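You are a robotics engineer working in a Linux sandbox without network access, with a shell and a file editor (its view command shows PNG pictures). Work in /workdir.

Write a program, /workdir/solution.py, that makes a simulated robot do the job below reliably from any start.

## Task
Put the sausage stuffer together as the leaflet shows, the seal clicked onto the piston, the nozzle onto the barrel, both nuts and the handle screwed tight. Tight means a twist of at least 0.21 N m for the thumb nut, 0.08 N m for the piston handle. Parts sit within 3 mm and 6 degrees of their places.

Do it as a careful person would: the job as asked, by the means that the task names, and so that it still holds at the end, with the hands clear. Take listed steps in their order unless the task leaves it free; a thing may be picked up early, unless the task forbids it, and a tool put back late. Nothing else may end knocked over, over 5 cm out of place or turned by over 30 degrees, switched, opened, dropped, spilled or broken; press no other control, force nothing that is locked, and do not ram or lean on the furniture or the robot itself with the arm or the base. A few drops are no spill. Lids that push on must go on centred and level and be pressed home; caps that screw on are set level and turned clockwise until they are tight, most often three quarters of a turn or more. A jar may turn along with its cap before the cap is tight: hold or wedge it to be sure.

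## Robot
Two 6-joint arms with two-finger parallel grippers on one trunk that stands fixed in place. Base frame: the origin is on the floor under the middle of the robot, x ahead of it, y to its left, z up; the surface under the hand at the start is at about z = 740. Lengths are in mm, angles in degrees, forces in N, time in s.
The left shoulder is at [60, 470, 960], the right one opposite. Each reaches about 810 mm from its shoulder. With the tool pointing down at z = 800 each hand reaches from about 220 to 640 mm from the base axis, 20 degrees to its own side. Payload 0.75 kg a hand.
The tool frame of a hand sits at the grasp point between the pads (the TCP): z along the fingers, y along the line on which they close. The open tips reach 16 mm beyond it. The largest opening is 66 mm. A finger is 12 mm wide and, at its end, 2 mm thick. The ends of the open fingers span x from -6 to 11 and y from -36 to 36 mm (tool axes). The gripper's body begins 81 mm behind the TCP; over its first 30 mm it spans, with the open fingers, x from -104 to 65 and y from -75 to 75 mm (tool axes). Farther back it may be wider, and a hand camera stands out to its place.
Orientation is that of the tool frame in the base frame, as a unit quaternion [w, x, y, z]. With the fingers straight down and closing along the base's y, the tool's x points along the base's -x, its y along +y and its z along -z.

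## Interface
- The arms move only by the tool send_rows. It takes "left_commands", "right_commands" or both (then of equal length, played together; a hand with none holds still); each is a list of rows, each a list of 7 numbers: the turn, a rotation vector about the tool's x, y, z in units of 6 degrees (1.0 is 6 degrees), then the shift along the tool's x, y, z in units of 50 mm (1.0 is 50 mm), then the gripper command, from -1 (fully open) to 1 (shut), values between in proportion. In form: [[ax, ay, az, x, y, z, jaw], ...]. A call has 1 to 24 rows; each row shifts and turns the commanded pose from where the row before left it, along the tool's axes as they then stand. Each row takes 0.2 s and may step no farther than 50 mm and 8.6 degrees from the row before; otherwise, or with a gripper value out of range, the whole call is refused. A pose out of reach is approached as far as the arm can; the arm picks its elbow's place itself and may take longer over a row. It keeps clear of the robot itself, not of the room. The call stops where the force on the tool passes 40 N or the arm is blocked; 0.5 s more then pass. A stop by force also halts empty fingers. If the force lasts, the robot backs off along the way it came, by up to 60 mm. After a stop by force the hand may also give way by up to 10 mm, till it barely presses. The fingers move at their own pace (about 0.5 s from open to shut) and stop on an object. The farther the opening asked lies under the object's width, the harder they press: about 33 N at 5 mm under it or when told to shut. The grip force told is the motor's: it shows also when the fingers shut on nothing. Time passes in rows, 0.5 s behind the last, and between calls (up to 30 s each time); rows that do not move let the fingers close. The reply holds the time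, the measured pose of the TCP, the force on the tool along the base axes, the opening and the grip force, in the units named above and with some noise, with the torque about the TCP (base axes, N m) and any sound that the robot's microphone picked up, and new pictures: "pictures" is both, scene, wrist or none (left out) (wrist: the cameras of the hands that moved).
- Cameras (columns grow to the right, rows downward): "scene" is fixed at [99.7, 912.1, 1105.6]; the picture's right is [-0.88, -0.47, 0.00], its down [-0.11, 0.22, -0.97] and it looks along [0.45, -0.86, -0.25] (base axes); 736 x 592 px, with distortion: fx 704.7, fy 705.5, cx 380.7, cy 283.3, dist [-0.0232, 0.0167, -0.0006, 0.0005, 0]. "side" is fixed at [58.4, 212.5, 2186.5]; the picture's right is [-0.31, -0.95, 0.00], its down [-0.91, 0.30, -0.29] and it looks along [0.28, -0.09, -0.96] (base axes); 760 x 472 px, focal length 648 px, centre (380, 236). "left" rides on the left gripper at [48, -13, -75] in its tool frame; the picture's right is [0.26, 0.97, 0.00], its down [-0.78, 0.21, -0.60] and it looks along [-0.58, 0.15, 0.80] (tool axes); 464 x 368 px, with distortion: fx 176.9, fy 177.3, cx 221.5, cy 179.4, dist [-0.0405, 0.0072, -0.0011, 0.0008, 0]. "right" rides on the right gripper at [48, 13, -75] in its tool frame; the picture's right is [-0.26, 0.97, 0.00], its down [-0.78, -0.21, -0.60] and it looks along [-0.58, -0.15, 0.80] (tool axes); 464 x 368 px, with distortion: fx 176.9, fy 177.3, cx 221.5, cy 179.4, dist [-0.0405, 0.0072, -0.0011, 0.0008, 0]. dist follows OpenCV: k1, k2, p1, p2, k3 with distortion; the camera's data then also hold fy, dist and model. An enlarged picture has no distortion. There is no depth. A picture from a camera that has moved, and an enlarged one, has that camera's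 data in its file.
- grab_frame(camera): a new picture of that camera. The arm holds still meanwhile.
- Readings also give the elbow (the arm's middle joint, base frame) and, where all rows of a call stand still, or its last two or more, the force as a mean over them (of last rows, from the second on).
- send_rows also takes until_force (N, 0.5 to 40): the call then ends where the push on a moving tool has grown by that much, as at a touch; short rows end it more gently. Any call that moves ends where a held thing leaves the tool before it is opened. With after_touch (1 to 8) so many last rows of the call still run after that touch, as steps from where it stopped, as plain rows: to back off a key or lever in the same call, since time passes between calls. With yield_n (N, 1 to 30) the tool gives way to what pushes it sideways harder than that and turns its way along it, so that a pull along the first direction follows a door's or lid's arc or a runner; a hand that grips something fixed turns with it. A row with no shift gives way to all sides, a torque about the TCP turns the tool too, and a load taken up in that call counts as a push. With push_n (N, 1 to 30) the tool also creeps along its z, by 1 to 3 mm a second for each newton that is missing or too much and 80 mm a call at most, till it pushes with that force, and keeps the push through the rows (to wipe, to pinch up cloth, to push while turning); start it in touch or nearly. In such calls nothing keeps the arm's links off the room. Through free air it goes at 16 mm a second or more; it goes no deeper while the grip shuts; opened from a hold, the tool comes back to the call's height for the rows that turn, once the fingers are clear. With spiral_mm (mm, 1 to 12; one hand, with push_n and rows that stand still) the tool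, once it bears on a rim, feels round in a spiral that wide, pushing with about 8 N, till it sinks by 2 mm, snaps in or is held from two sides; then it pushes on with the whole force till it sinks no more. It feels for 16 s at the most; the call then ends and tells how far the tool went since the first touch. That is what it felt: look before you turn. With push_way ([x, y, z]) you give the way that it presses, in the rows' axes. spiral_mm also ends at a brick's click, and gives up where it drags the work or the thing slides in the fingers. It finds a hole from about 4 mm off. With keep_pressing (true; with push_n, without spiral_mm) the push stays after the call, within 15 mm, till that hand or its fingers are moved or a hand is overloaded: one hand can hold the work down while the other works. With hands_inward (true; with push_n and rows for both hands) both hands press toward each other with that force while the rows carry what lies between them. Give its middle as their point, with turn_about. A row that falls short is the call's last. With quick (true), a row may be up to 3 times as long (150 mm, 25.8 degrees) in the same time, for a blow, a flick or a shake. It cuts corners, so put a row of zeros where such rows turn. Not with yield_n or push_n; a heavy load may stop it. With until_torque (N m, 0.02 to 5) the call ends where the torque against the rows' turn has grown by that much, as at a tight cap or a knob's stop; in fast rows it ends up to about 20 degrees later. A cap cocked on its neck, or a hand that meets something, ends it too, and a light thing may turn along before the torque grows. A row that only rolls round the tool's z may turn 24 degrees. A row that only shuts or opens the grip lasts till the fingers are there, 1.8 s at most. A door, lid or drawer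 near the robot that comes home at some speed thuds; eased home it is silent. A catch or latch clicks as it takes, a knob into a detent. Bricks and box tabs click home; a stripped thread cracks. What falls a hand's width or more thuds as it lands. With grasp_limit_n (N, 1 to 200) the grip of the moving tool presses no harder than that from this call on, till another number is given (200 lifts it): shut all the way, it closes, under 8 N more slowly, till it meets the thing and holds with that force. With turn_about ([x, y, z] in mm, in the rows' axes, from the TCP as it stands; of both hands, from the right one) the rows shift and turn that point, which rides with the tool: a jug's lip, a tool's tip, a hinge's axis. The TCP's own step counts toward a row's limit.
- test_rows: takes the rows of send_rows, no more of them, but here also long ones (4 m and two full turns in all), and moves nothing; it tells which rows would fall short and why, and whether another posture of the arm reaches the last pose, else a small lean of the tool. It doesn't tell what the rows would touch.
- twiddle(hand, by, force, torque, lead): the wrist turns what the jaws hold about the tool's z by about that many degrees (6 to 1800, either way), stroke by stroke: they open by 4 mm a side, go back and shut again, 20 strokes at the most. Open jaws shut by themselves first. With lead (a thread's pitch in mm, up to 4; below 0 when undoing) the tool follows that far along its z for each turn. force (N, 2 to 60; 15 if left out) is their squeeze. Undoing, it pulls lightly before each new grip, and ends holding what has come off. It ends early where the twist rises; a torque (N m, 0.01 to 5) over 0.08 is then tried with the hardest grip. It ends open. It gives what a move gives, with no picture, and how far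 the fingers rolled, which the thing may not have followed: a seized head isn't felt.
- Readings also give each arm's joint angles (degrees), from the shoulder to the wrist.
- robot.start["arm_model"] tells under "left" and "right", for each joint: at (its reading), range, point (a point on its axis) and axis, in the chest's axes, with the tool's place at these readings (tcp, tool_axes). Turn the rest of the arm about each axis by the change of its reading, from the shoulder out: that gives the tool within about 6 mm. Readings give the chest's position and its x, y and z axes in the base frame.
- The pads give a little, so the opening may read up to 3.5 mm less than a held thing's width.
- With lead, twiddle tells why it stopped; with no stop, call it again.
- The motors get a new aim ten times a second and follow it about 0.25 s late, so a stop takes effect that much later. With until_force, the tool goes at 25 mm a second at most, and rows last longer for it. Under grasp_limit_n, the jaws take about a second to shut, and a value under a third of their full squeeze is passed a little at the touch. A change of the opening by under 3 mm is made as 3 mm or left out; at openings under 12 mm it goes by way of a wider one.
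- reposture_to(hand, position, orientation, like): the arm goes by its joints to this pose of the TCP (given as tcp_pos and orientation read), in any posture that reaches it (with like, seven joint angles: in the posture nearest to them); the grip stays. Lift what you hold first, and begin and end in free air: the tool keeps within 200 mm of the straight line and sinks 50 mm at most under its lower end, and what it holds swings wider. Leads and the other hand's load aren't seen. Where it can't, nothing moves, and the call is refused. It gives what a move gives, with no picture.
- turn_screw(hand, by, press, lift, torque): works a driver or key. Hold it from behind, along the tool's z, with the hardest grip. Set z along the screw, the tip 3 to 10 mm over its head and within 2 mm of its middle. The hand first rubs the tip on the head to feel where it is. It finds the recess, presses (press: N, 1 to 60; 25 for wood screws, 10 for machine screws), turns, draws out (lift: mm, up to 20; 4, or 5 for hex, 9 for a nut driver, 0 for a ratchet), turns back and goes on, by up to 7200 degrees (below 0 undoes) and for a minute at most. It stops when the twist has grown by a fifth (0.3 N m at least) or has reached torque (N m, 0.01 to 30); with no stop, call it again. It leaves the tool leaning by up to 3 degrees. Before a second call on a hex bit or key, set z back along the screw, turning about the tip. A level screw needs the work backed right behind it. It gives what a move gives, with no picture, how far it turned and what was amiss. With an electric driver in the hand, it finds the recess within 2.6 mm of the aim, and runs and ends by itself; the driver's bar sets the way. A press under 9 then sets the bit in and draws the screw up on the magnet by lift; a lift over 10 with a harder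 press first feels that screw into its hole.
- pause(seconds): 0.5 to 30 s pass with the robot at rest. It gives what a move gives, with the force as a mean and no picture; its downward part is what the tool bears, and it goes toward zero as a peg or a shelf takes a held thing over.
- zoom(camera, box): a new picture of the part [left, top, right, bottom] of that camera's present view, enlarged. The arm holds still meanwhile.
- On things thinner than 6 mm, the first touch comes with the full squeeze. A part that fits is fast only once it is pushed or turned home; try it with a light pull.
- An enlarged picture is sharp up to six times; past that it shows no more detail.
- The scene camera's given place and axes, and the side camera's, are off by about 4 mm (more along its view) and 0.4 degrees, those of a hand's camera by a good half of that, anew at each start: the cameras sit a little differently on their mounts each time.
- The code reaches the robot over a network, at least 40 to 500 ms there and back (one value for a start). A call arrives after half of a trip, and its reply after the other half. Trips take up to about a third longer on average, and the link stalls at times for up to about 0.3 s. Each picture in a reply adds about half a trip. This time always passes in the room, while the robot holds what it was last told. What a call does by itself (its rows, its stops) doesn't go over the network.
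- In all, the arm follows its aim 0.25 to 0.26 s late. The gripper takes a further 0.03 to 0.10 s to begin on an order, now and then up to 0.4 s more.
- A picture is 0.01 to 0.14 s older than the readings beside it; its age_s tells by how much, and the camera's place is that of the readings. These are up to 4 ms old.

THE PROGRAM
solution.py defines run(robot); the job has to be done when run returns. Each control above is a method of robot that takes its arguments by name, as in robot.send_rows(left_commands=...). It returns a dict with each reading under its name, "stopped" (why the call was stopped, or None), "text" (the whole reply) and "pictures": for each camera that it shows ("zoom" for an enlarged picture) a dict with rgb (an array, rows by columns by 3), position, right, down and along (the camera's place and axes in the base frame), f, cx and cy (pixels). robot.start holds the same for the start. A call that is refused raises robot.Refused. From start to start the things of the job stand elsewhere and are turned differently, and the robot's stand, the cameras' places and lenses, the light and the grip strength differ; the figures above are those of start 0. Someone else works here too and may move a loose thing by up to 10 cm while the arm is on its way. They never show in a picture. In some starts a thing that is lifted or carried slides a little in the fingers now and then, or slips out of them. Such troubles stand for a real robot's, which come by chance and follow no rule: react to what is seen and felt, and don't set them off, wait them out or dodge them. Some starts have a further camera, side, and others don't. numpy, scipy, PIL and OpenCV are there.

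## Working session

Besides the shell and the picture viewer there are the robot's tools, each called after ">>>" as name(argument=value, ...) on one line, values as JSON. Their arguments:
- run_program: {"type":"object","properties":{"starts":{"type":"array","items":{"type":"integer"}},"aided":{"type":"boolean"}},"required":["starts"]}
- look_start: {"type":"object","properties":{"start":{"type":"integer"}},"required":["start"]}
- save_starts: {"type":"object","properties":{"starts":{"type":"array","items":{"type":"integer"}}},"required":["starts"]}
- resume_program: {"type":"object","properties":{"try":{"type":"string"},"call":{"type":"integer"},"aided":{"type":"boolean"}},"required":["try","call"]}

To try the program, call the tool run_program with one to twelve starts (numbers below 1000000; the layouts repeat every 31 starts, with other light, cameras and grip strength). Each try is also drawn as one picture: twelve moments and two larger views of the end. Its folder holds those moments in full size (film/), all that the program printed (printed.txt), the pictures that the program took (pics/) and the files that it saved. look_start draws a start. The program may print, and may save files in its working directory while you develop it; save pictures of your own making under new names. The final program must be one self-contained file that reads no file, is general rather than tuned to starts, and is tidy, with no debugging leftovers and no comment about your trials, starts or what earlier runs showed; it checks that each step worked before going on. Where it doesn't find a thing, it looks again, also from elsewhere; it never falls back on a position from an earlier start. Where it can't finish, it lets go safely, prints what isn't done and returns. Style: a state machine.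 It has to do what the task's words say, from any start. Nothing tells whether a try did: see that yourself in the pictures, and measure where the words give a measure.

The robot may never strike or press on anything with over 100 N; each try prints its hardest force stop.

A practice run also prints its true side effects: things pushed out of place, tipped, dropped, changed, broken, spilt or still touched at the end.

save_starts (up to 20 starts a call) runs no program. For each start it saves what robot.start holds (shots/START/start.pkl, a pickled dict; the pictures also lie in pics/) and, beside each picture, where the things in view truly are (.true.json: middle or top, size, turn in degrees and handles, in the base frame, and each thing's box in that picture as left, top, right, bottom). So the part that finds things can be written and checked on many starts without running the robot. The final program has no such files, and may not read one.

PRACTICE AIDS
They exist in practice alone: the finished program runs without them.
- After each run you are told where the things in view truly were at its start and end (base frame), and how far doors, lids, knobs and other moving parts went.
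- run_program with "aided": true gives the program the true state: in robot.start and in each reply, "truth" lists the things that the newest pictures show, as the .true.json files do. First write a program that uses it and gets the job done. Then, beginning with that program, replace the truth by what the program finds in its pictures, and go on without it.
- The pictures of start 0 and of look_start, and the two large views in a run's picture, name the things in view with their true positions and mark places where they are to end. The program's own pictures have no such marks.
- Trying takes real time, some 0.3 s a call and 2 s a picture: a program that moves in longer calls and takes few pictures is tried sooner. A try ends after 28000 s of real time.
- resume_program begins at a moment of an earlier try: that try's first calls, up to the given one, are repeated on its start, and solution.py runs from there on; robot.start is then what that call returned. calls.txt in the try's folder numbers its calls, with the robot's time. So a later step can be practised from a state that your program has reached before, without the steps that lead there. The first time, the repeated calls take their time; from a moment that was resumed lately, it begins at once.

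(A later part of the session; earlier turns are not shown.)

```bash
cd /workdir; cat src/hands.py src/find.py; cat src/parts.py
```

```text
from find import *

# ---------------------------------------------------- taking and letting go

HARDEST = 200
# The pull on a post that moves the base, across and along the line of the posts, and the lift that eases it (N).
DRAG_FORCES, DRAG_LIFT = np.array([9.0, 15.0, 1.0]), 6.0


class Hands(Finder):
    """Taking, carrying and putting down."""

    def holder(self, name):
        return next((hand for hand, arm in self.arms.items() if arm.holding == name), None)

    def free_hands(self):
        return [hand for hand, arm in self.arms.items() if arm.is_free]

    def go_near(self, hand, goals, opening=None):
        """Travel to the first of some poses that is in reach and clear, or else to the last."""
        arm, room = self.arms[hand], Room(self.world, hand, other_arm=False)
        for T in goals[:-1]:
            q = self.world.postures(hand, T)
            if strain(q) < 12 and room.clearance(q, opening or arm.opening, arm.load, T=T) > 6:
                return self.go(hand, T, opening)
        return self.go(hand, goals[-1], opening)

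    def withdraw(self, hand, distance=50.0, up=False):
        """Move straight out of a tight place by the clearest way: along the fingers if need be, or upwards."""
        arm, room, options = self.arms[hand], Room(self.world, hand), []
        back, inward = -arm.pose[:3, 2], heading(bearing(shoulder(hand) - arm.pose[:3, 3]))
        ways = [UP, UP + back, back] if up else [back, UP + back, UP]
        for k, way in enumerate([*ways, UP + 0.4 * inward, UP + inward]):
            try:
                path = arm.line(frame(distance * unit(way)) @ arm.pose, 10)
            except NoWay:
                continue
            options.append((k - sum(min(room.clearance(q, arm.opening, arm.load), 3) for q in path), k, path))
        if not options or not arm.follow(arm.claim(min(options)[2])):
            raise Trouble(f"the {hand} hand can't draw back")

    def approach(self, name, move):
        """Bring the fingers to their place at a part, with looks at it on the way."""
        world, hand, grasp, arm = self.world, move.hand, move.grasp, self.arms[move.hand]

        def tool(back):
            return world.pose(name) @ grasp.pose @ shift(z=-back)

        def watch(slack):
            if not self.look(hand, [name], slack=slack):
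                raise Trouble(f"the {name} is not where it was")

        if OTHER[hand] in self.free_hands():
            self.park(OTHER[hand])
        self.go_near(hand, [tool(110), tool(80), tool(BACK_OFF)], grasp.opening)
        watch(SHOVED)
        if not Planner(world).take(name, [grasp], [hand]):
            raise NoWay(f"the {name} can't be taken as planned")
        self.go(hand, tool(BACK_OFF))
        watch(SHOVED)
        arm.glide(tool(28))
        arm.settle(tool(28), 1.5)
        watch(None)
        arm.glide(tool(0), 7)
        arm.settle(tool(0), 0.8)

    def reach_for(self, name, move):
        """Close the fingers on a part."""
        grasp, arm = move.grasp, self.arms[move.hand]
        self.approach(name, move)
        arm.grip(HARDEST)
        if abs(arm.opening - grasp.width + 1) > 4 or arm.opening < grasp.width / 2:
            arm.jaws(grasp.opening)
            raise Trouble(f"the fingers did not close on the {name}", (move.hand, arm.pose))

    def take(self, name, move, lift=40):
        """Pick a part up."""
        world, hand, arm = self.world, move.hand, self.arms[move.hand]
        self.reach_for(name, move)
        held = world.relative(name, hand)[0]
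        world.put(name, shift(y=-(held @ move.grasp.pose)[1, 3]) @ held, EXACT, hand)
        world.loosen(name, (1.2, 0.8, 1.2, 3, 3, 3), world.pivot(name))
        arm.holding, arm.held_width = name, arm.opening
        if lift:
            self.withdraw(hand, lift, up=True)
        self.check_load(hand)

    def check_load(self, hand):
        """See how the held part sits in the fingers now."""
        world, name = self.world, self.arms[hand].holding
        world.loosen(name, CREPT, world.pivot(name))
        if not self.look(hand, [name], slack=SLID):
            world.loosen(name, SLID, world.pivot(name))
            if not self.measure(name, hand, np.eye(4), (1.5, 1.5, 1.5, 9, 9, 9), free=self.free_hands(), slack=SLID):
                raise Trouble(f"the {name} can't be seen in the hand")

    def let_go(self, hand, parent, widest=22.0):
        """Open the fingers as far as there is room for; the part now rests on `parent`."""
        arm = self.arms[hand]
        name, arm.holding = arm.holding, None
        self.world.attach(name, parent)
        room = Room(self.world, hand, table_weight=0)
        widths = [min(arm.opening + more, WIDEST) for more in (8, 12, 17, 22) if more <= widest]
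        arm.jaws(max(widths, key=lambda width: room.clearance(arm.q, width) + 0.05 * width))

    def put_down(self, hand, spot):
        """Set the held part down at a pose on the table or a tray."""
        world, arm, name = self.world, self.arms[hand], self.arms[hand].holding

        def tool(rise):
            return shift(z=rise) @ spot @ inv(world.relative(name, hand)[0])

        self.go_near(hand, [tool(80), tool(55), tool(30)])
        self.check_load(hand)
        self.go(hand, tool(30))
        self.check_load(hand)
        arm.glide(tool(6))
        arm.settle(tool(5), 1.5)
        arm.push(tool(-2), -2 * UP, until_force=20)
        arm.push(arm.pose)
        self.let_go(hand, None)
        self.withdraw(hand)
        world.put(name, spot, EXACT)
        world.loosen(name, (3, 3, 0.3, 0.5, 0.5, 5), world.pivot(name))
        if not self.look(hand, [name], slack=SHOVED):
            raise Trouble(f"the {name} did not stay where it was put")

    def put_away(self, hand):
        """Set the held part down at any free place, if it can be, at one that it can be fitted from."""
        name, planner = self.arms[hand].holding, Planner(self.world)
        spots = planner.spots(name, any_way_up=True)
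        extra = np.minimum(planner.prospects(name, spots)[0], 10) + 5 * np.array([rank(T) for T in spots])
        extra += np.linalg.norm(spots[:, :3, 3] - self.arms[hand].pose[:3, 3], axis=1) / 200
        way = planner.onward(hand, np.stack([shift(z=30) @ spots, spots], 1), extra=extra)
        if way is None:
            raise NoWay(f"there is no place to put the {name} down")
        self.put_down(hand, way[-1])

    def relay(self, name, move):
        self.take(name, move)
        self.put_down(move.hand, move.way[-1])

    def swivel(self, move):
        """Slide the lying barrel round by its outlet."""
        world, arm = self.world, self.arms[move.hand]
        planned = world.pose("barrel")
        self.take("barrel", move, 0)
        held = inv(planned) @ arm.pose
        for T in move.way:
            arm.glide(shift(z=6) @ T @ held)
        arm.push(move.way[-1] @ held)
        self.let_go(move.hand, None)
        self.withdraw(move.hand)
        world.loosen("barrel", (4, 4, 2, 3, 3, 4), world.pivot("barrel"))
        if not self.look(move.hand, ["barrel"], slack=SHOVED):
            raise Trouble("the barrel did not stay where it was slid to")

    def drag(self, drag):
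        """Draw the base along by one of its posts."""
        world, hand, arm = self.world, drag.move.hand, self.arms[drag.move.hand]
        planned, post = world.pose("base"), shift(y=drag.post)
        self.reach_for("base", drag.move)
        start, held = world.pose("base"), inv(world.pose("base")) @ arm.pose
        way = start @ inv(planned) @ drag.move.way
        course, path, pulls = (way[-1] @ post - start @ post)[:3, 3], [], []
        for a, b in zip([start, *way], way):
            path += [arm.solve(blend(a, b, s) @ held, path[-1] if path else None) for s in (0.5, 1)]
            pulls += [b[:3, :3] @ (DRAG_FORCES * unit(DRAG_FORCES * (course @ b[:3, :3]))) + DRAG_LIFT * UP] * 2
        arm.follow(path[:1] * 3 + path, [share * pulls[0] for share in (0.3, 0.6, 0.9)] + pulls)
        arm.push(arm.pose)
        reached = arm.pose @ inv(held)
        middle = apply(reached, post[:3, 3])
        world.put("base", shift(middle[0], middle[1], TABLE) @ rz(yaw_of(reached)) @ inv(post), EXACT)
        world.loosen("base", (3, 3, 0.2, 0.2, 0.2, 3 + len(way)), post)
        arm.jaws(drag.move.grasp.opening)
        self.look("scene", ["base"])
        self.withdraw(hand, 65)
        if not self.measure("base", hand, np.eye(4), (1.5, 1.5, 1.5, 1, 1, 0.7), free=[hand]):
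            raise Trouble("the base is not where it was drawn to")
from rig import *

# ----------------------------------------------------------------- finding

HIGH_SLANTS = ((90, -28), (78, -15), (63, 0), (48, 15))
LEVEL, LEANING = (25, 25, 0.4, 0.3, 0.3, 8), (25, 25, 3, 7, 7, 8)
LIKELY, SURE, CERTAIN = 0.45, 0.55, 0.75
Sighting = namedtuple("Sighting", "sure merit fit rest guess slack")


def region(middle, half):
    """Least and greatest x and y of a piece of the table."""
    return np.array(middle[:2]) - half, np.array(middle[:2]) + half


def lattice(low, high, step):
    counts = np.ceil((high - low) / step).astype(int)
    return low + (np.indices(counts).reshape(2, -1).T + 0.5) * (high - low) / counts


def cover(area, margin):
    """Points just over the table in and round an area."""
    return np.pad(lattice(area[0] - margin, area[1] + margin, 40), ((0, 0), (0, 1)), constant_values=TABLE + 10)


def sweep(world, picture, camera, name, area, rests):
    """Where in an area a part's outline agrees best with a picture: scores, rests and poses, the best first."""
    back, found = inv(world.pose(camera + " camera")), []
    scale = picture.f / np.linalg.norm(apply(back, [*np.mean(area, 0), TABLE]))
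    radius = MESH[kind_of(name)].radius
    level = int(np.clip(np.log2(radius * scale / 9), 1, 3))
    step = 1.4 * 2 ** level / scale
    half = (area[1] - area[0]) / np.ceil((area[1] - area[0]) / 150) / 2
    for cell in lattice(*area, 150):
        places = np.pad(lattice(cell - half, cell + half, step), ((0, 0), (0, 1)))
        places[:, 2] = TABLE if kind_of(name) in ("base", "tray") else floor_height(world, places)
        for rest in rests:
            count = 1 if rest.period == 1 else int(radius / step / 2) + 1
            turns = np.array([rz(angle) for angle in (np.arange(count) + 0.5) * 30 / count - 15])
            for yaw in range(0, rest.period, 30):
                T = back @ shift(*cell, TABLE) @ rz(yaw) @ rest.pose
                outline = Outline(picture, world.meshes(name), T, spacing=max(3, radius * scale / 7), margin=1e4)
                poses = np.tile(turns @ rz(yaw) @ rest.pose, (len(places), 1, 1))
                poses[:, :3, 3] += np.repeat(places, count, 0)
                if len(outline) >= 12:
                    scores = outline.even(T, 2.5 * 2 ** level).scores(T, back @ poses, level)
                    found.append((scores.max(), rest, poses[scores.argmax()]))
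    return sorted(found, key=lambda option: -option[0]), step


def best_guesses(found, most):
    """The leading results of a sweep, at most so many for each rest."""
    guesses = {}
    for score, rest, T in found:
        if score > 0.75 * found[0][0]:
            guesses.setdefault(id(rest), []).append((rest, T))
    return [guess for alike in guesses.values() for guess in alike[:most]]


def is_red(picture, group, T):
    """Whether a picture is red just inside an outline."""
    pixels, normals, _ = Outline(picture, group, T).project(T)
    tones = picture.sample((pixels - 2.5 * normals)[None])[0]
    return np.percentile(tones[:, 0] / tones[:, 1], 70) > 1.35


class Finder(Rig):
    """Looking for things whose place is not known."""

    def unexplained(self, picture, camera, name):
        """A picture without the edges of the other things that are known."""
        world, eye = self.world, camera + " camera"
        rims = [(RIM_MESH, world.relative(tray, eye)[0]) for tray in TRAYS if tray in world.parts and tray != name]
        return picture.without(world.screens(eye, name) + rims)

    def suppose(self, name, rest, T, slack):
        self.world.put(name, T, (0.01, 0.01, 0.01, 0.01, 0.01, 12 if kind_of(name) in ("nut", "piston") else 0.01))
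        self.world.loosen(name, slack, inv(rest.pose))

    def try_pose(self, picture, camera, name, rest, T, step, slack):
        """Fit a part to a picture, about where a sweep has seen it."""
        world, middle = self.world, MESH[kind_of(name)].middle
        self.suppose(name, rest, T, slack)
        expected, covariance, _ = world.expect(name, camera + " camera")
        ray = unit(expected[:3, :3].T @ apply(expected, middle))
        across = (np.eye(3) - np.outer(ray, ray)) @ carry(frame(middle))[:3]
        covariance = np.linalg.inv(np.linalg.inv(covariance) + across.T @ across / (0.6 * step) ** 2)
        screens = world.screens(camera + " camera", name)
        fit = Fit(picture, world.meshes(name), expected, covariance, screens)
        if fit.count:
            outline = Outline(picture, world.meshes(name), fit.pose, screens).even(fit.pose, 6)
            fit.score = float(outline.scores(fit.pose, fit.pose[None], 0)[0])
        return fit

    def bear_out(self, picture, camera, name, rest, T, step, slack):
        """How well a picture shows a part at about a guessed pose."""
        world, kind, eye = self.world, kind_of(name), camera + " camera"
        fit, angle = self.try_pose(picture, camera, name, rest, T, step, slack), 0
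        if fit.score > LIKELY and fit.count > 40 and kind in PLAIN:
            group = [(MESH[kind_of(part)], local) for part, local in world.group(name)]
            angle = facing(picture, group, fit.pose, world.screens(eye, name) * (kind == "barrel"), PLAIN[kind])
            if angle is not None:
                T = T @ rz(angle + untwist(inv(world.relative(name, eye)[0]) @ fit.pose)[5])
                fit = self.try_pose(picture, camera, name, rest, T, step, slack)
        points = apply(fit.pose, PART_POINTS[kind])
        framed = (abs(picture.pixel(points) / picture.size - 0.5) < 0.5).all(1)
        shown = self.visible(camera, apply(world.pose(eye), points), name)
        sure = (angle is not None and fit.score > SURE and fit.count > 40 and fit.surprise < 4.5
                and framed.mean() > 0.8 and (kind == "tray" or (framed & shown).mean() > 0.6))
        if sure and kind in ("bridge", "seal"):
            sure = fit.score > 0.9 or is_red(picture, world.meshes(name), fit.pose)
        if sure and kind == "nut":
            sure = not is_inverted(picture, fit.pose)
        return Sighting(sure, (1 if slack is LEVEL else 0.88) * fit.score * fit.count ** 0.35, fit, rest, T, slack)

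    def examine(self, camera, name, guesses, step, rests, slacks):
        """Look closely at a place where a part may be, in one of the guessed poses. Returns the sightings."""
        world, kind = self.world, kind_of(name)
        box = self.frame_box(camera, np.concatenate([apply(T, PART_POINTS[kind]) for _, T in guesses]), 10)
        if box is None:
            return []
        picture, (rest, T) = self.zoom(camera, box), guesses[0]
        if len(rests) > 1:
            near = region((T @ inv(rest.pose))[:3, 3], 10 + MESH[kind].radius / 3)
            found = sweep(world, self.unexplained(picture, camera, name), camera, name, near, rests)[0]
            guesses = guesses + best_guesses(found, 2)
        if kind == "tray":
            guesses = guesses + [(rest, frame(step * heading(angle)) @ T) for angle in range(0, 360, 90)]
        sightings = [self.bear_out(picture, camera, name, *guess, step, slack) for guess in guesses for slack in slacks]
        world.forget(name)
        return [sighting for sighting in sightings if sighting.fit.score > LIKELY]

    def scan(self, camera, names, area, points, any_way_up):
        """Look for parts in an area with a camera from where it is; `points` have to be in the picture.
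        Returns where it may have seen those that it isn't sure of."""
        world, eye, box, hunches = self.world, camera + " camera", self.frame_box(camera, points, 12), {}
        if box is None:
            return hunches
        picture = self.zoom(camera, box)
        for name in names:
            mesh, rests = MESH[kind_of(name)], RESTS[kind_of(name)][:None if any_way_up or name == "nozzle" else 1]
            slacks = [LEVEL] * (name != "nozzle" or not any_way_up) + [LEANING] * (name in LOOSE_PARTS)
            found, step = sweep(world, self.unexplained(picture, camera, name), camera, name, area, rests)
            found, sightings = [option for option in found if option[0] > 0.3], []
            rival = 0.9 * found[0][0] if found else 0
            for _ in range(4 if any_way_up else 2):
                if found and (found[0][0] > rival or not any(s.sure and s.fit.score > CERTAIN for s in sightings)):
                    middles = np.array([apply(T, mesh.middle) for _, _, T in found])
                    here = np.linalg.norm(middles - middles[0], axis=1) < 10 + min(mesh.radius / 3, 20)
                    guesses = best_guesses([option for option, near in zip(found, here) if near], 1)
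                    sightings += self.examine(camera, name, guesses, step, rests, slacks)
                    found = [option for option, near in zip(found, here) if not near]
            best = max(sightings, key=lambda sighting: sighting[:2], default=None)
            if best and best.sure:
                self.suppose(name, best.rest, best.guess, best.slack)
                world.accept(eye, name, best.fit)
            elif best:
                hunches[name] = apply(world.pose(eye) @ best.fit.pose, mesh.middle)
        return hunches

    def overview(self, points, weights, earlier, hands=tuple(SIDE)):
        """Bring a free hand's camera high up to a place that is not among the `earlier` ones and from which
        it sees most of the points. Returns that camera, or else the fixed one."""
        def missed():
            distance = np.linalg.norm(points - self.world.pose(hand + " camera")[:3, 3], axis=1)
            return 1 - np.average(self.visible(hand, points) * np.minimum(1, (380 / distance) ** 0.5), weights=weights)

        options = []
        for hand in [hand for hand in hands if not self.arms[hand].holding]:
            poses = [T for T in viewpoints(hand, points.mean(0), (300, 390, 480), HIGH_SLANTS)
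                     if T[2, 3] > TABLE + 235 and all(gap(T, old)[0] > 90 for old in earlier)]
            options += self.rate_views(hand, poses, missed, 40)
        for _, hand, T in sorted(options, key=lambda option: option[0])[:6]:
            try:
                self.park(OTHER[hand])
                self.arms[hand].travel(T)
            except NoWay:
                continue
            earlier.append(T)
            return hand
        return "scene"

    def find(self, names, area, views=3, any_way_up=False):
        """Look for parts in an area from several sides. Returns whether all are known now."""
        earlier, margin = [], min(max(MESH[kind_of(name)].radius for name in names) * 0.7, 150)
        points = cover(area, margin if kind_of(names[0]) in ("base", "tray") else 20)
        weights = np.ones(len(points))
        for _ in range(views):
            missing = [name for name in names if name not in self.world.parts]
            if missing:
                camera = self.overview(points, weights, earlier)
                hunches = self.scan(camera, missing, area, points, any_way_up)
                weights *= np.where(self.visible(camera, points), 0.3, 1)
                for name, middle in hunches.items():
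                    near = ball(middle, MESH[kind_of(name)].radius + 25)
                    self.scan(self.overview(near, None, earlier), [name], region(middle, (30, 30)), near, any_way_up)
        return all(name in self.world.parts for name in names)
from shapes import *

# ------------------------------------------------------------------- parts

TABLE, TRAY_FLOOR = 740.0, 744.0
FEET, PLATE, CUP_FLOOR, CUP_TOP = 4.0, 18.0, 19.0, 52.0
POST_Y, POST_SHOULDER, STUD_TOP = 75.0, 150.0, 172.0
OUTLET_Z, COLLAR_X, SPIGOT_X, BARREL_TOP = 22.0, 55.0, 74.0, 110.0
FLANGE, HUB_TOP, ROD_TOP, PISTON_TOP = 8.0, 20.0, 175.0, 184.0
BRIDGE_THICKNESS, NUT_SEAT = 14.0, 164.0


def base_mesh():
    """Origin on the table under the cup; x out of the slot, y along the posts."""
    section = ((40.8, PLATE), (40.8, CUP_TOP), (47.2, CUP_TOP), (47.2, PLATE))
    cup = np.array([[r * heading(a + s * (360 - 2 * a)) + z * UP
                     for r, z in section for a in [np.degrees(np.arcsin(11.9 / r))]]
                    for s in np.linspace(0, 1, 45)])
    cup = np.array([np.tile(cup[0].mean(0), (4, 1)), *cup, np.tile(cup[-1].mean(0), (4, 1))])
    edge = oblong(62.5, 100, 19.5)
    post = [(0, PLATE), (8, PLATE), (8, POST_SHOULDER), (3.9, POST_SHOULDER),
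            (3.9, STUD_TOP - 1), (2.9, STUD_TOP), (0, STUD_TOP)]
    return Mesh((extrude([(edge, FEET), (edge, PLATE - 1), (oblong(61.5, 99, 18.5), PLATE)]), RED), (cup, RED),
                *[(revolve(post, 24, shift(y=y)), STEEL) for y in (POST_Y, -POST_Y)])


def barrel_mesh():
    """Origin in the middle of its bottom; x along the outlet."""
    body = [(0, 0), (40, 0), (40, 108), (42.5, 108), (42.5, BARREL_TOP), (37.9, BARREL_TOP), (37.9, 4), (0, 4)]
    outlet = [(11, 39), (11, 50), (14.5, 50), (14.5, COLLAR_X), (11, COLLAR_X), (11, SPIGOT_X - 1.2),
              (9.8, SPIGOT_X), (7.9, SPIGOT_X), (7.9, 40), (0, 40)]
    return Mesh((revolve(body), STEEL), (revolve(outlet, 24, shift(z=OUTLET_Z) @ ry(90)), STEEL))


def nozzle_mesh():
    """Origin in the wide mouth; x towards the thin end."""
    wall = [(11.3, 0), (15, 0), (15, 26), (9.5, 40), (7.5, 100), (6.1, 100), (6.1, 40), (11.3, 26), (11.3, 0)]
    return Mesh((revolve(wall, 32, ry(90)), WHITE))


def piston_mesh():
    """Origin in the middle of its face; x towards a corner of the six-sided rod."""
    head = [(0, 0), (34, 0), (36, 2), (36, FLANGE), (29, FLANGE), (29, HUB_TOP - 1.5), (27.5, HUB_TOP), (0, HUB_TOP)]
    rod = [(0, HUB_TOP), (8, HUB_TOP), (8, ROD_TOP), (0, ROD_TOP)]
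    stud = [(3.9, ROD_TOP), (3.9, PISTON_TOP - 1), (2.9, PISTON_TOP), (0, PISTON_TOP)]
    return Mesh((revolve(head), WHITE), (revolve(rod, 6), STEEL), (revolve(stud, 16), STEEL))


def seal_mesh():
    return Mesh((revolve([(29.3, 0), (35.5, 0), (36.5, 1), (36.5, 11), (35.5, 12), (29.3, 12), (29.3, 0)]), RED))


def bridge_mesh():
    """Origin under the middle hole; y along its length."""
    edge, top = oblong(17, 93, 16.5), BRIDGE_THICKNESS
    holes = [(revolve([(r + 0.01, top), (r, top), (r, top - 1)], 24, shift(y=y)), STEEL)
             for r, y in ((8.9, 0), (4.9, POST_Y), (4.9, -POST_Y))]
    return Mesh((extrude([(edge, 0), (edge, top)]), RED), *holes)


def nut_mesh():
    """Origin under the thread; x towards one of the six lobes."""
    lobes = np.array([(15 + np.cos(np.radians(6 * a))) * heading(a)[:2] for a in np.arange(0, 360, 7.5)])
    return Mesh((revolve([(0, 0), (10, 0), (10, 7)], 24), STEEL),
                (extrude([(lobes, 7), (lobes, 18), (lobes / 2, 19.7)]), BLACK))


def handle_mesh():
    """Origin under the thread; x along the bar."""
    bar = [(0, -50), (6, -50), (8.5, -47.5), (8.5, 47.5), (6, 50), (0, 50)]
    return Mesh((revolve([(0, 0), (13, 0), (13, 28), (11, 30), (0, 30)], 32), BLACK),
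                (revolve(bar, 24, shift(z=20) @ ry(90)), BLACK))


def tray_rings(levels):
    return extrude([(oblong(160 - inset, 140 - inset, 20 - inset), z) for inset, z in levels])


# Sections of a finger: z, least and greatest x, inner and outer y.
FINGER = np.array([(-76, -20.5, 20.5, 8.5, 27.5), (-57, -20.5, 20.5, 7.5, 27.5), (-55, -24.8, 24.9, 7.3, 27.5),
                   (-50, -28, 28.2, 7.2, 27.3), (-46.8, -27.3, 26.4, 6.65, 26.5), (-36.2, -23.1, 17.6, 5.5, 24.9),
                   (-28, -19.7, 16.2, 4.6, 21.8), (16, -1.7, 8.4, -0.3, 1.36)])
TIP_X, TIP_Z, WIDEST = 2.5, 16.0, 66.0


def finger_mesh(side):
    def loft(sections):
        return extrude([(rectangle(x0, x1, *sorted((side * y0, side * y1))), z) for z, x0, x1, y0, y1 in sections])
    return Mesh((loft(FINGER[:-2]), HIDDEN), (loft(FINGER[-3:]), STEEL))


MESH = {"base": base_mesh(), "barrel": barrel_mesh(), "nozzle": nozzle_mesh(), "piston": piston_mesh(),
        "seal": seal_mesh(), "bridge": bridge_mesh(), "nut": nut_mesh(), "handle": handle_mesh(),
        "tray": Mesh((tray_rings([(0.5, 0), (0, 8), (1.5, 10), (3.5, 10), (5, 4)]), STEEL))}
RIM_MESH = Mesh((tray_rings([(-1, 0), (-1, 11), (6, 11), (6, 3)])[1:-1], HIDDEN))
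FINGER_MESH = {side: finger_mesh(side) for side in (1, -1)}


def gripper_mesh(hand):
    y = -12.6 * (1 if hand == "left" else -1)
    blocks = [block(-23, 23, -76, 76, -101, -76), block(-38, 25, -22, 22, -200, -101),
              block(25, 65, y - 12, y + 12, -100, -80), block(-72, -38, -22, 22, -140, -112),
              block(-23.5, 23.5, -24, 24, -14, 14, shift(-88, 0, -121) @ ry(27))]
    return Mesh(*[(rings, HIDDEN) for rings in blocks])


GRIPPER_MESH = {hand: gripper_mesh(hand) for hand in SIDE}
LINK_MESH = Mesh((block(-28, 28, -28, 28, -30, 330), HIDDEN))


def kind_of(name):
    return name.split()[-1]


def fingers(opening):
    return [(FINGER_MESH[side], shift(y=side * opening / 2)) for side in (1, -1)]
```

```bash
cd /workdir; cat src/fitting.py; cat t18.py rs.sh m.sh
```

```text
from hands import *

# ------------------------------------------------------ fitting and screwing

Screw = namedtuple("Screw", "landmark caught grip period rise opening squeeze press snug tight")
# The part that it is seen against, the height at which its thread has caught, the TCP's height over the thread's
# mouth, the turn between two grips, how far the fingers rise to turn back, their opening, their squeeze and push (N),
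# the growth in twist that ends a stroke, and the twist to read when tight, the wrist's friction included (N m).
SCREWS = {"nut": Screw("base", 6, 22, 60, 0, 44, 15, 0, 0.15, 0.45),
          "handle": Screw("bridge", 3.5, 24, 180, 26, 46, HARDEST, 10, 0.1, 0.24)}
PITCH, WRIST_RANGE = 1.25, 158.0


def nearest_seat(world, name):
    T = world.relative(name, JOINTS[kind_of(name)].target)[0]
    return min(JOINTS[kind_of(name)].seats, key=lambda seat: np.linalg.norm(untwist(inv(seat) @ T)))


def misfit(world, name):
    """How far a part is out of its nearest seat and beside it (mm), and how much askew (degrees)."""
    joint, seat = JOINTS[kind_of(name)], nearest_seat(world, name)
    T = world.relative(name, joint.target)[0]
    off, askew = (T - seat)[:3, 3], untwist(inv(seat) @ T)[3:][np.array(joint.precision[3:]) < 90]
    return off @ joint.out, np.linalg.norm(cross(off, joint.out)), np.linalg.norm(askew)


def is_within(world, name, distance):
    """Whether a part is in line with its seat, and no farther out of it than that."""
    out, beside, askew = misfit(world, name)
    return -6 < out < distance and beside < 6 and askew < 7


class Insertion:
    """A held part on its way into a seat. Heights are distances out of the seat."""

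    def __init__(self, hands, hand, seat):
        self.hands, self.world, self.hand, self.arm, self.seat = hands, hands.world, hand, hands.arms[hand], seat
        self.name = self.arm.holding
        self.joint = JOINTS[kind_of(self.name)]
        self.facing = yaw_of(self.world.pose(self.joint.target))

    def place(self, height):
        """Where the part is to be. How the piston is found to be turned doesn't matter for what goes onto it."""
        T = self.world.pose(self.joint.target)
        if self.joint.target == "piston":
            T = T @ rz(self.facing - yaw_of(T))
        return T @ frame(height * self.joint.out) @ self.seat

    def tool(self, height, spin=0.0):
        return self.place(height) @ rz(spin) @ inv(self.world.relative(self.name, self.hand)[0])

    @property
    def height(self):
        return (self.world.relative(self.name, self.joint.target)[0] - self.seat)[:3, 3] @ self.joint.out

    @property
    def inward(self):
        return -self.world.pose(self.joint.target)[:3, :3] @ self.joint.out

    def arrive(self):
        """Carry the part to just outside its seat, and make sure on the way that the target is still there."""
        hands, hover = self.hands, self.joint.entry + HOVER
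        hands.go_near(self.hand, [shift(z=rise) @ self.tool(hover) for rise in (110, 70, 35, 0)])
        hands.check_load(self.hand)
        if not hands.measure(self.joint.target, self.hand, np.eye(4), (4, 4, 4, 9, 9, 99), free=hands.free_hands()):
            raise Trouble(f"the {self.joint.target} is not where it was")
        hands.go(self.hand, self.tool(hover))
        hands.check_load(self.hand)

    def measure(self, height, precision):
        """See how the part stands to its target. If it isn't seen where it is thought to be, it may have slid."""
        near = ball(self.place(height)[:3, 3], self.joint.span)
        for play in (0.4 * np.array(CREPT), SLID):
            self.world.loosen(self.name, play, self.world.pivot(self.name))
            if self.hands.measure(self.name, self.joint.target, np.eye(4), precision, near, self.hands.free_hands()):
                return
        raise Trouble(f"the {self.name} and the {self.joint.target} can't be seen together")

    def settle(self, height, tolerance):
        self.arm.settle(self.tool(height), tolerance, self.world.relative(self.name, self.hand)[0][:3, 3], self.inward)

    def line_up(self, gate, precision=None):
        """Bring the part, by sight, exactly before the place where it meets its target."""
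        for gap_left in (10, 5):
            self.arm.glide(self.tool(gate + gap_left))
            self.measure(gate, precision or self.joint.precision)
        self.settle(gate + 3, 0.6)

    def push(self, height, force=0.0, down=0.0, **options):
        self.arm.push(self.tool(height), force * self.inward - down * UP, step=5, **options)

    def hangs(self, gate):
        """Whether the part has stopped at about a height, allowing for what the hand gives under its push."""
        return self.height + max(-self.arm.force @ self.inward, 0) / 3 > gate - 3.5

    def enter(self, gate, precision=None):
        """Line the part up and slip it past the place where it may hang."""
        for attempt in range(4):
            self.line_up(gate, precision)
            self.push(gate - 6, 2)
            if self.hangs(gate):
                self.push(gate - 6, 6)
            if self.hangs(gate) and attempt:
                way = self.arm.pose[:3, :3].T @ self.inward
                self.arm.play([self.arm.aim], push_n=6, spiral_mm=3, push_way=[float(x) for x in way])
            if not self.hangs(gate):
                self.hands.check_load(self.hand)
                if self.height <= gate - 2:
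                    return
            self.arm.push(self.tool(gate + 6))
            self.hands.check_load(self.hand)
        raise Trouble(f"the {self.name} won't go onto the {self.joint.target}")

    def sink(self, force):
        """Lower the part onto its seat, and see that it is there."""
        for harder in (1, 2.5):
            self.push(-1, harder * force, until_force=12 + 6 * harder)
            self.hands.check_load(self.hand)
            if self.height < 2.5:
                self.arm.push(self.arm.pose)
                return
        self.arm.push(self.tool(self.joint.entry + 6))
        raise Trouble(f"the {self.name} stops short of its seat")

    def start_thread(self):
        """Set a threaded part on its stud and give it the first turn, about the stud's axis."""
        caught = SCREWS[kind_of(self.name)].caught
        self.line_up(self.joint.entry)
        self.push(caught, 3)
        if self.height < caught - 1:
            self.arm.push(self.tool(self.joint.entry + 6))
            raise Trouble(f"the {self.name} has missed its stud")
        angle, path = 0, [self.arm.q]
        while angle < 280 and -SIDE[self.hand] * path[-1][5] < WRIST_RANGE - 14:
            angle += 7
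            try:
                path.append(self.arm.solve(self.tool(caught, -angle), path[-1]))
            except NoWay:
                break
        self.arm.follow(self.arm.claim(path), [3 * self.inward] * len(path))
        self.arm.push(self.arm.pose)


class Screwing:
    """Turns a nut or the handle that sits on its stud down until it is tight."""

    def __init__(self, hands, hand, name):
        self.hands, self.world, self.hand, self.arm, self.name = hands, hands.world, hand, hands.arms[hand], name
        self.joint, self.screw = JOINTS[kind_of(name)], SCREWS[kind_of(name)]
        self.seat = nearest_seat(self.world, name)[:3, 3]

    @property
    def height(self):
        return self.world.locals[self.name][2, 3] - self.seat[2]

    @property
    def wound(self):
        """The wrist's angle, growing clockwise."""
        return -SIDE[self.hand] * self.arm.q[5]

    def upright(self, rise=0.0):
        """The tool as it is turned now, but squarely over the part."""
        T = self.world.pose(self.name)
        return frame(T[:3, 3] + (self.screw.grip + rise) * UP, swing(self.arm.pose[:3, 2], -UP) @ self.arm.pose[:3, :3])

    def advance(self, angle):
        """Take in that the part has been turned on by an angle."""
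        height = max(self.height - angle * PITCH / 360, -0.5)
        T = frame(self.seat + height * UP) @ rz(yaw_of(self.world.locals[self.name]) - angle)
        self.world.put(self.name, T, (0.6, 0.6, 0.8, 1.2, 1.2, 6), self.joint.target)

    def look(self):
        near = ball(self.world.pose(self.name)[:3, 3], 1.3 * self.joint.span)
        if not self.hands.measure(self.name, self.screw.landmark, np.eye(4), (0.8, 0.8, 0.7, 9, 9, 3), near,
                                  self.hands.free_hands()):
            raise Trouble(f"the {self.name} is not on its stud")

    def regrip(self, start, force):
        """Turn the open hand back to about the wrist's angle `start` and grip the part squarely."""
        arm, screw = self.arm, self.screw
        if screw.rise:
            arm.glide(self.upright(screw.rise))
        square = yaw_of(self.upright()) - yaw_of(self.world.pose(self.name) @ GRASPS[kind_of(self.name)][0].pose)
        arm.roll(start - self.wound + (square - start + self.wound) % screw.period)
        self.look()
        square = yaw_of(self.upright()) - yaw_of(self.world.pose(self.name) @ GRASPS[kind_of(self.name)][0].pose)
        goal = self.upright() @ rz((square + screw.period / 2) % screw.period - screw.period / 2)
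        arm.glide(goal)
        arm.settle(goal, 1.0, loose=UP)
        arm.grip(force)
        if abs(arm.opening - GRASPS[kind_of(self.name)][0].width) > 5:
            arm.jaws(screw.opening)
            raise Trouble(f"the fingers did not close on the {self.name}")

    def stroke(self, turning, press):
        """Press, turn by the given function, and let go. Returns what the function does."""
        arm, before = self.arm, self.wound
        if press:
            arm.push(arm.pose, -press * UP)
        result = turning()
        angle = self.wound - before
        arm.push(arm.pose)
        arm.jaws(self.screw.opening)
        self.advance(angle)
        return result

    def run_down(self):
        """Turn the part lightly until it bears on its seat."""
        jams, low = 0, 0
        for _ in range(int(3600 / max(self.screw.period, 250 - 70 * bool(self.screw.rise))) + 4):
            self.regrip(-WRIST_RANGE, self.screw.squeeze)
            press = max(self.screw.press * (self.height < 2), 3 * (self.height > self.screw.caught))
            low += self.height < 0.3
            free = self.stroke(lambda: self.arm.roll(WRIST_RANGE - self.wound, until_torque=self.screw.snug), press)
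            jams += not free
            if (not free and self.height < 1.5) or low > 3:
                return
            if jams > 4:
                break
        raise Trouble(f"the {self.name} does not run down its thread")

    def wrench(self):
        """Turn in small steps until the twist that is read says tight."""
        twists = [0.0]
        while len(twists) < 25 and min(twists[-2:]) < self.screw.tight:
            self.arm.roll(2.5 if twists[-1] > 0.6 * self.screw.tight else 6)
            twists.append(self.arm.torque[2])
        return min(twists[-2:]) >= self.screw.tight

    def tighten(self):
        for _ in range(3):
            self.regrip(-120, HARDEST)
            if self.stroke(self.wrench, 2 * self.screw.press):
                self.hands.withdraw(self.hand)
                self.look()
                return
        raise Trouble(f"the {self.name} does not get tight")
import sys; sys.path.insert(0,'/workdir/src')
import os; os.makedirs('/tmp/off',exist_ok=True); os.chdir('/tmp/off')
from harness import *
def why(room,q,opening,load=()):
    T=room.world.tool(room.hand,q); f=FINGER_POINTS+[0,opening/2,0]; j=chain(room.hand,q)[1]
    out=[]
    sets=[('fing',apply(T,np.r_[f,f*[1,-1,1]]),0),('body',apply(T,BODY_POINTS[room.hand]),2),('arm',np.r_[np.linspace(j[2],j[3],9),np.linspace(j[3],apply(T,(0,0,-150)),3)],40)]+[(n,apply(T@l,PART_POINTS[kind_of(n)]),0) for n,l in load]
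    for n,p,m in sets:
        d=room.distances(p).min(1)-m+1000*np.isin(room.names,[a for a,_ in load]); out.append('%s:%s %.0f'%(n,room.names[d.argmin()],d.min()))
    return ' '.join(out)
def show(job,hand,goal,opening=None):
    W=job.world; a=job.arms[hand]; room=Room(W,hand); q=W.solve(hand,goal,W.postures(hand,goal)); opening=max(opening or 0,a.opening)
    print(hand,fmt(a.pose),np.round(a.q),why(room,a.q,opening,a.load)); print(' ->',fmt(goal),np.round(q),why(room,q,opening,a.load))
    for r in (40,90,150):
        for q0 in (a.q,q):
            h=lifted(hand,q0,r); print('  lift',r,None if h is None else (np.round(h),np.round([room.clearance(x,opening,a.load) for x in between(hand,q0,h)])))
    print('route',route(room,a.q,q,opening,a.load) is not None)
def ld(p): return pickle.load(open('/workdir/runs/'+p+'.pkl','rb'))[0]
home=lambda hand: tool_frame((310, 420 * SIDE[hand], 1070), 180 - 12 * SIDE[hand])
if __name__=='__main__':
    j=ld('038_start2/state_68'); m=Planner(j.world).direct('barrel'); show(j,'left',j.world.pose('barrel')@m.grasp.pose@shift(z=-110),26)
    j=ld('038_start2/state_158'); m=Planner(j.world).direct('seal'); show(j,'right',j.world.pose('seal')@m.grasp.pose@shift(z=-110),26);show(j,'right',j.world.pose('seal')@m.grasp.pose@shift(z=-45),26)
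    j=ld('038_start4/state_51'); show(j,'right',home('right'))
    j=ld('038_start4/state_232'); P=Planner(j.world); w=P.onward('left',P.ways_in('nozzle'),['base','barrel']); show(j,'left',w[0]@inv(j.world.locals['nozzle']))
#!/bin/bash
# rs.sh rundir call STATE 'stop tuple' most [extra python]
cat > /workdir/solution.py <<EOT
import sys; sys.path.insert(0,'/workdir/src')
from harness import *
def run(robot):
    job=load(robot,'/workdir/runs/$1/state_$2.pkl'); job.troubles=Counter()
    ${6:-pass}
    drive(job,'$3',stop=$4,most=$5)
EOT
#!/bin/bash
# m.sh rundir cols width pic...
d=$1; c=$2; w=$3; shift 3; fs=""
for n in "$@"; do fs="$fs $(printf "%s/ov/%03d.jpg" $d $n)"; done
python3 /workdir/mont.py $c $w 1 $fs
```

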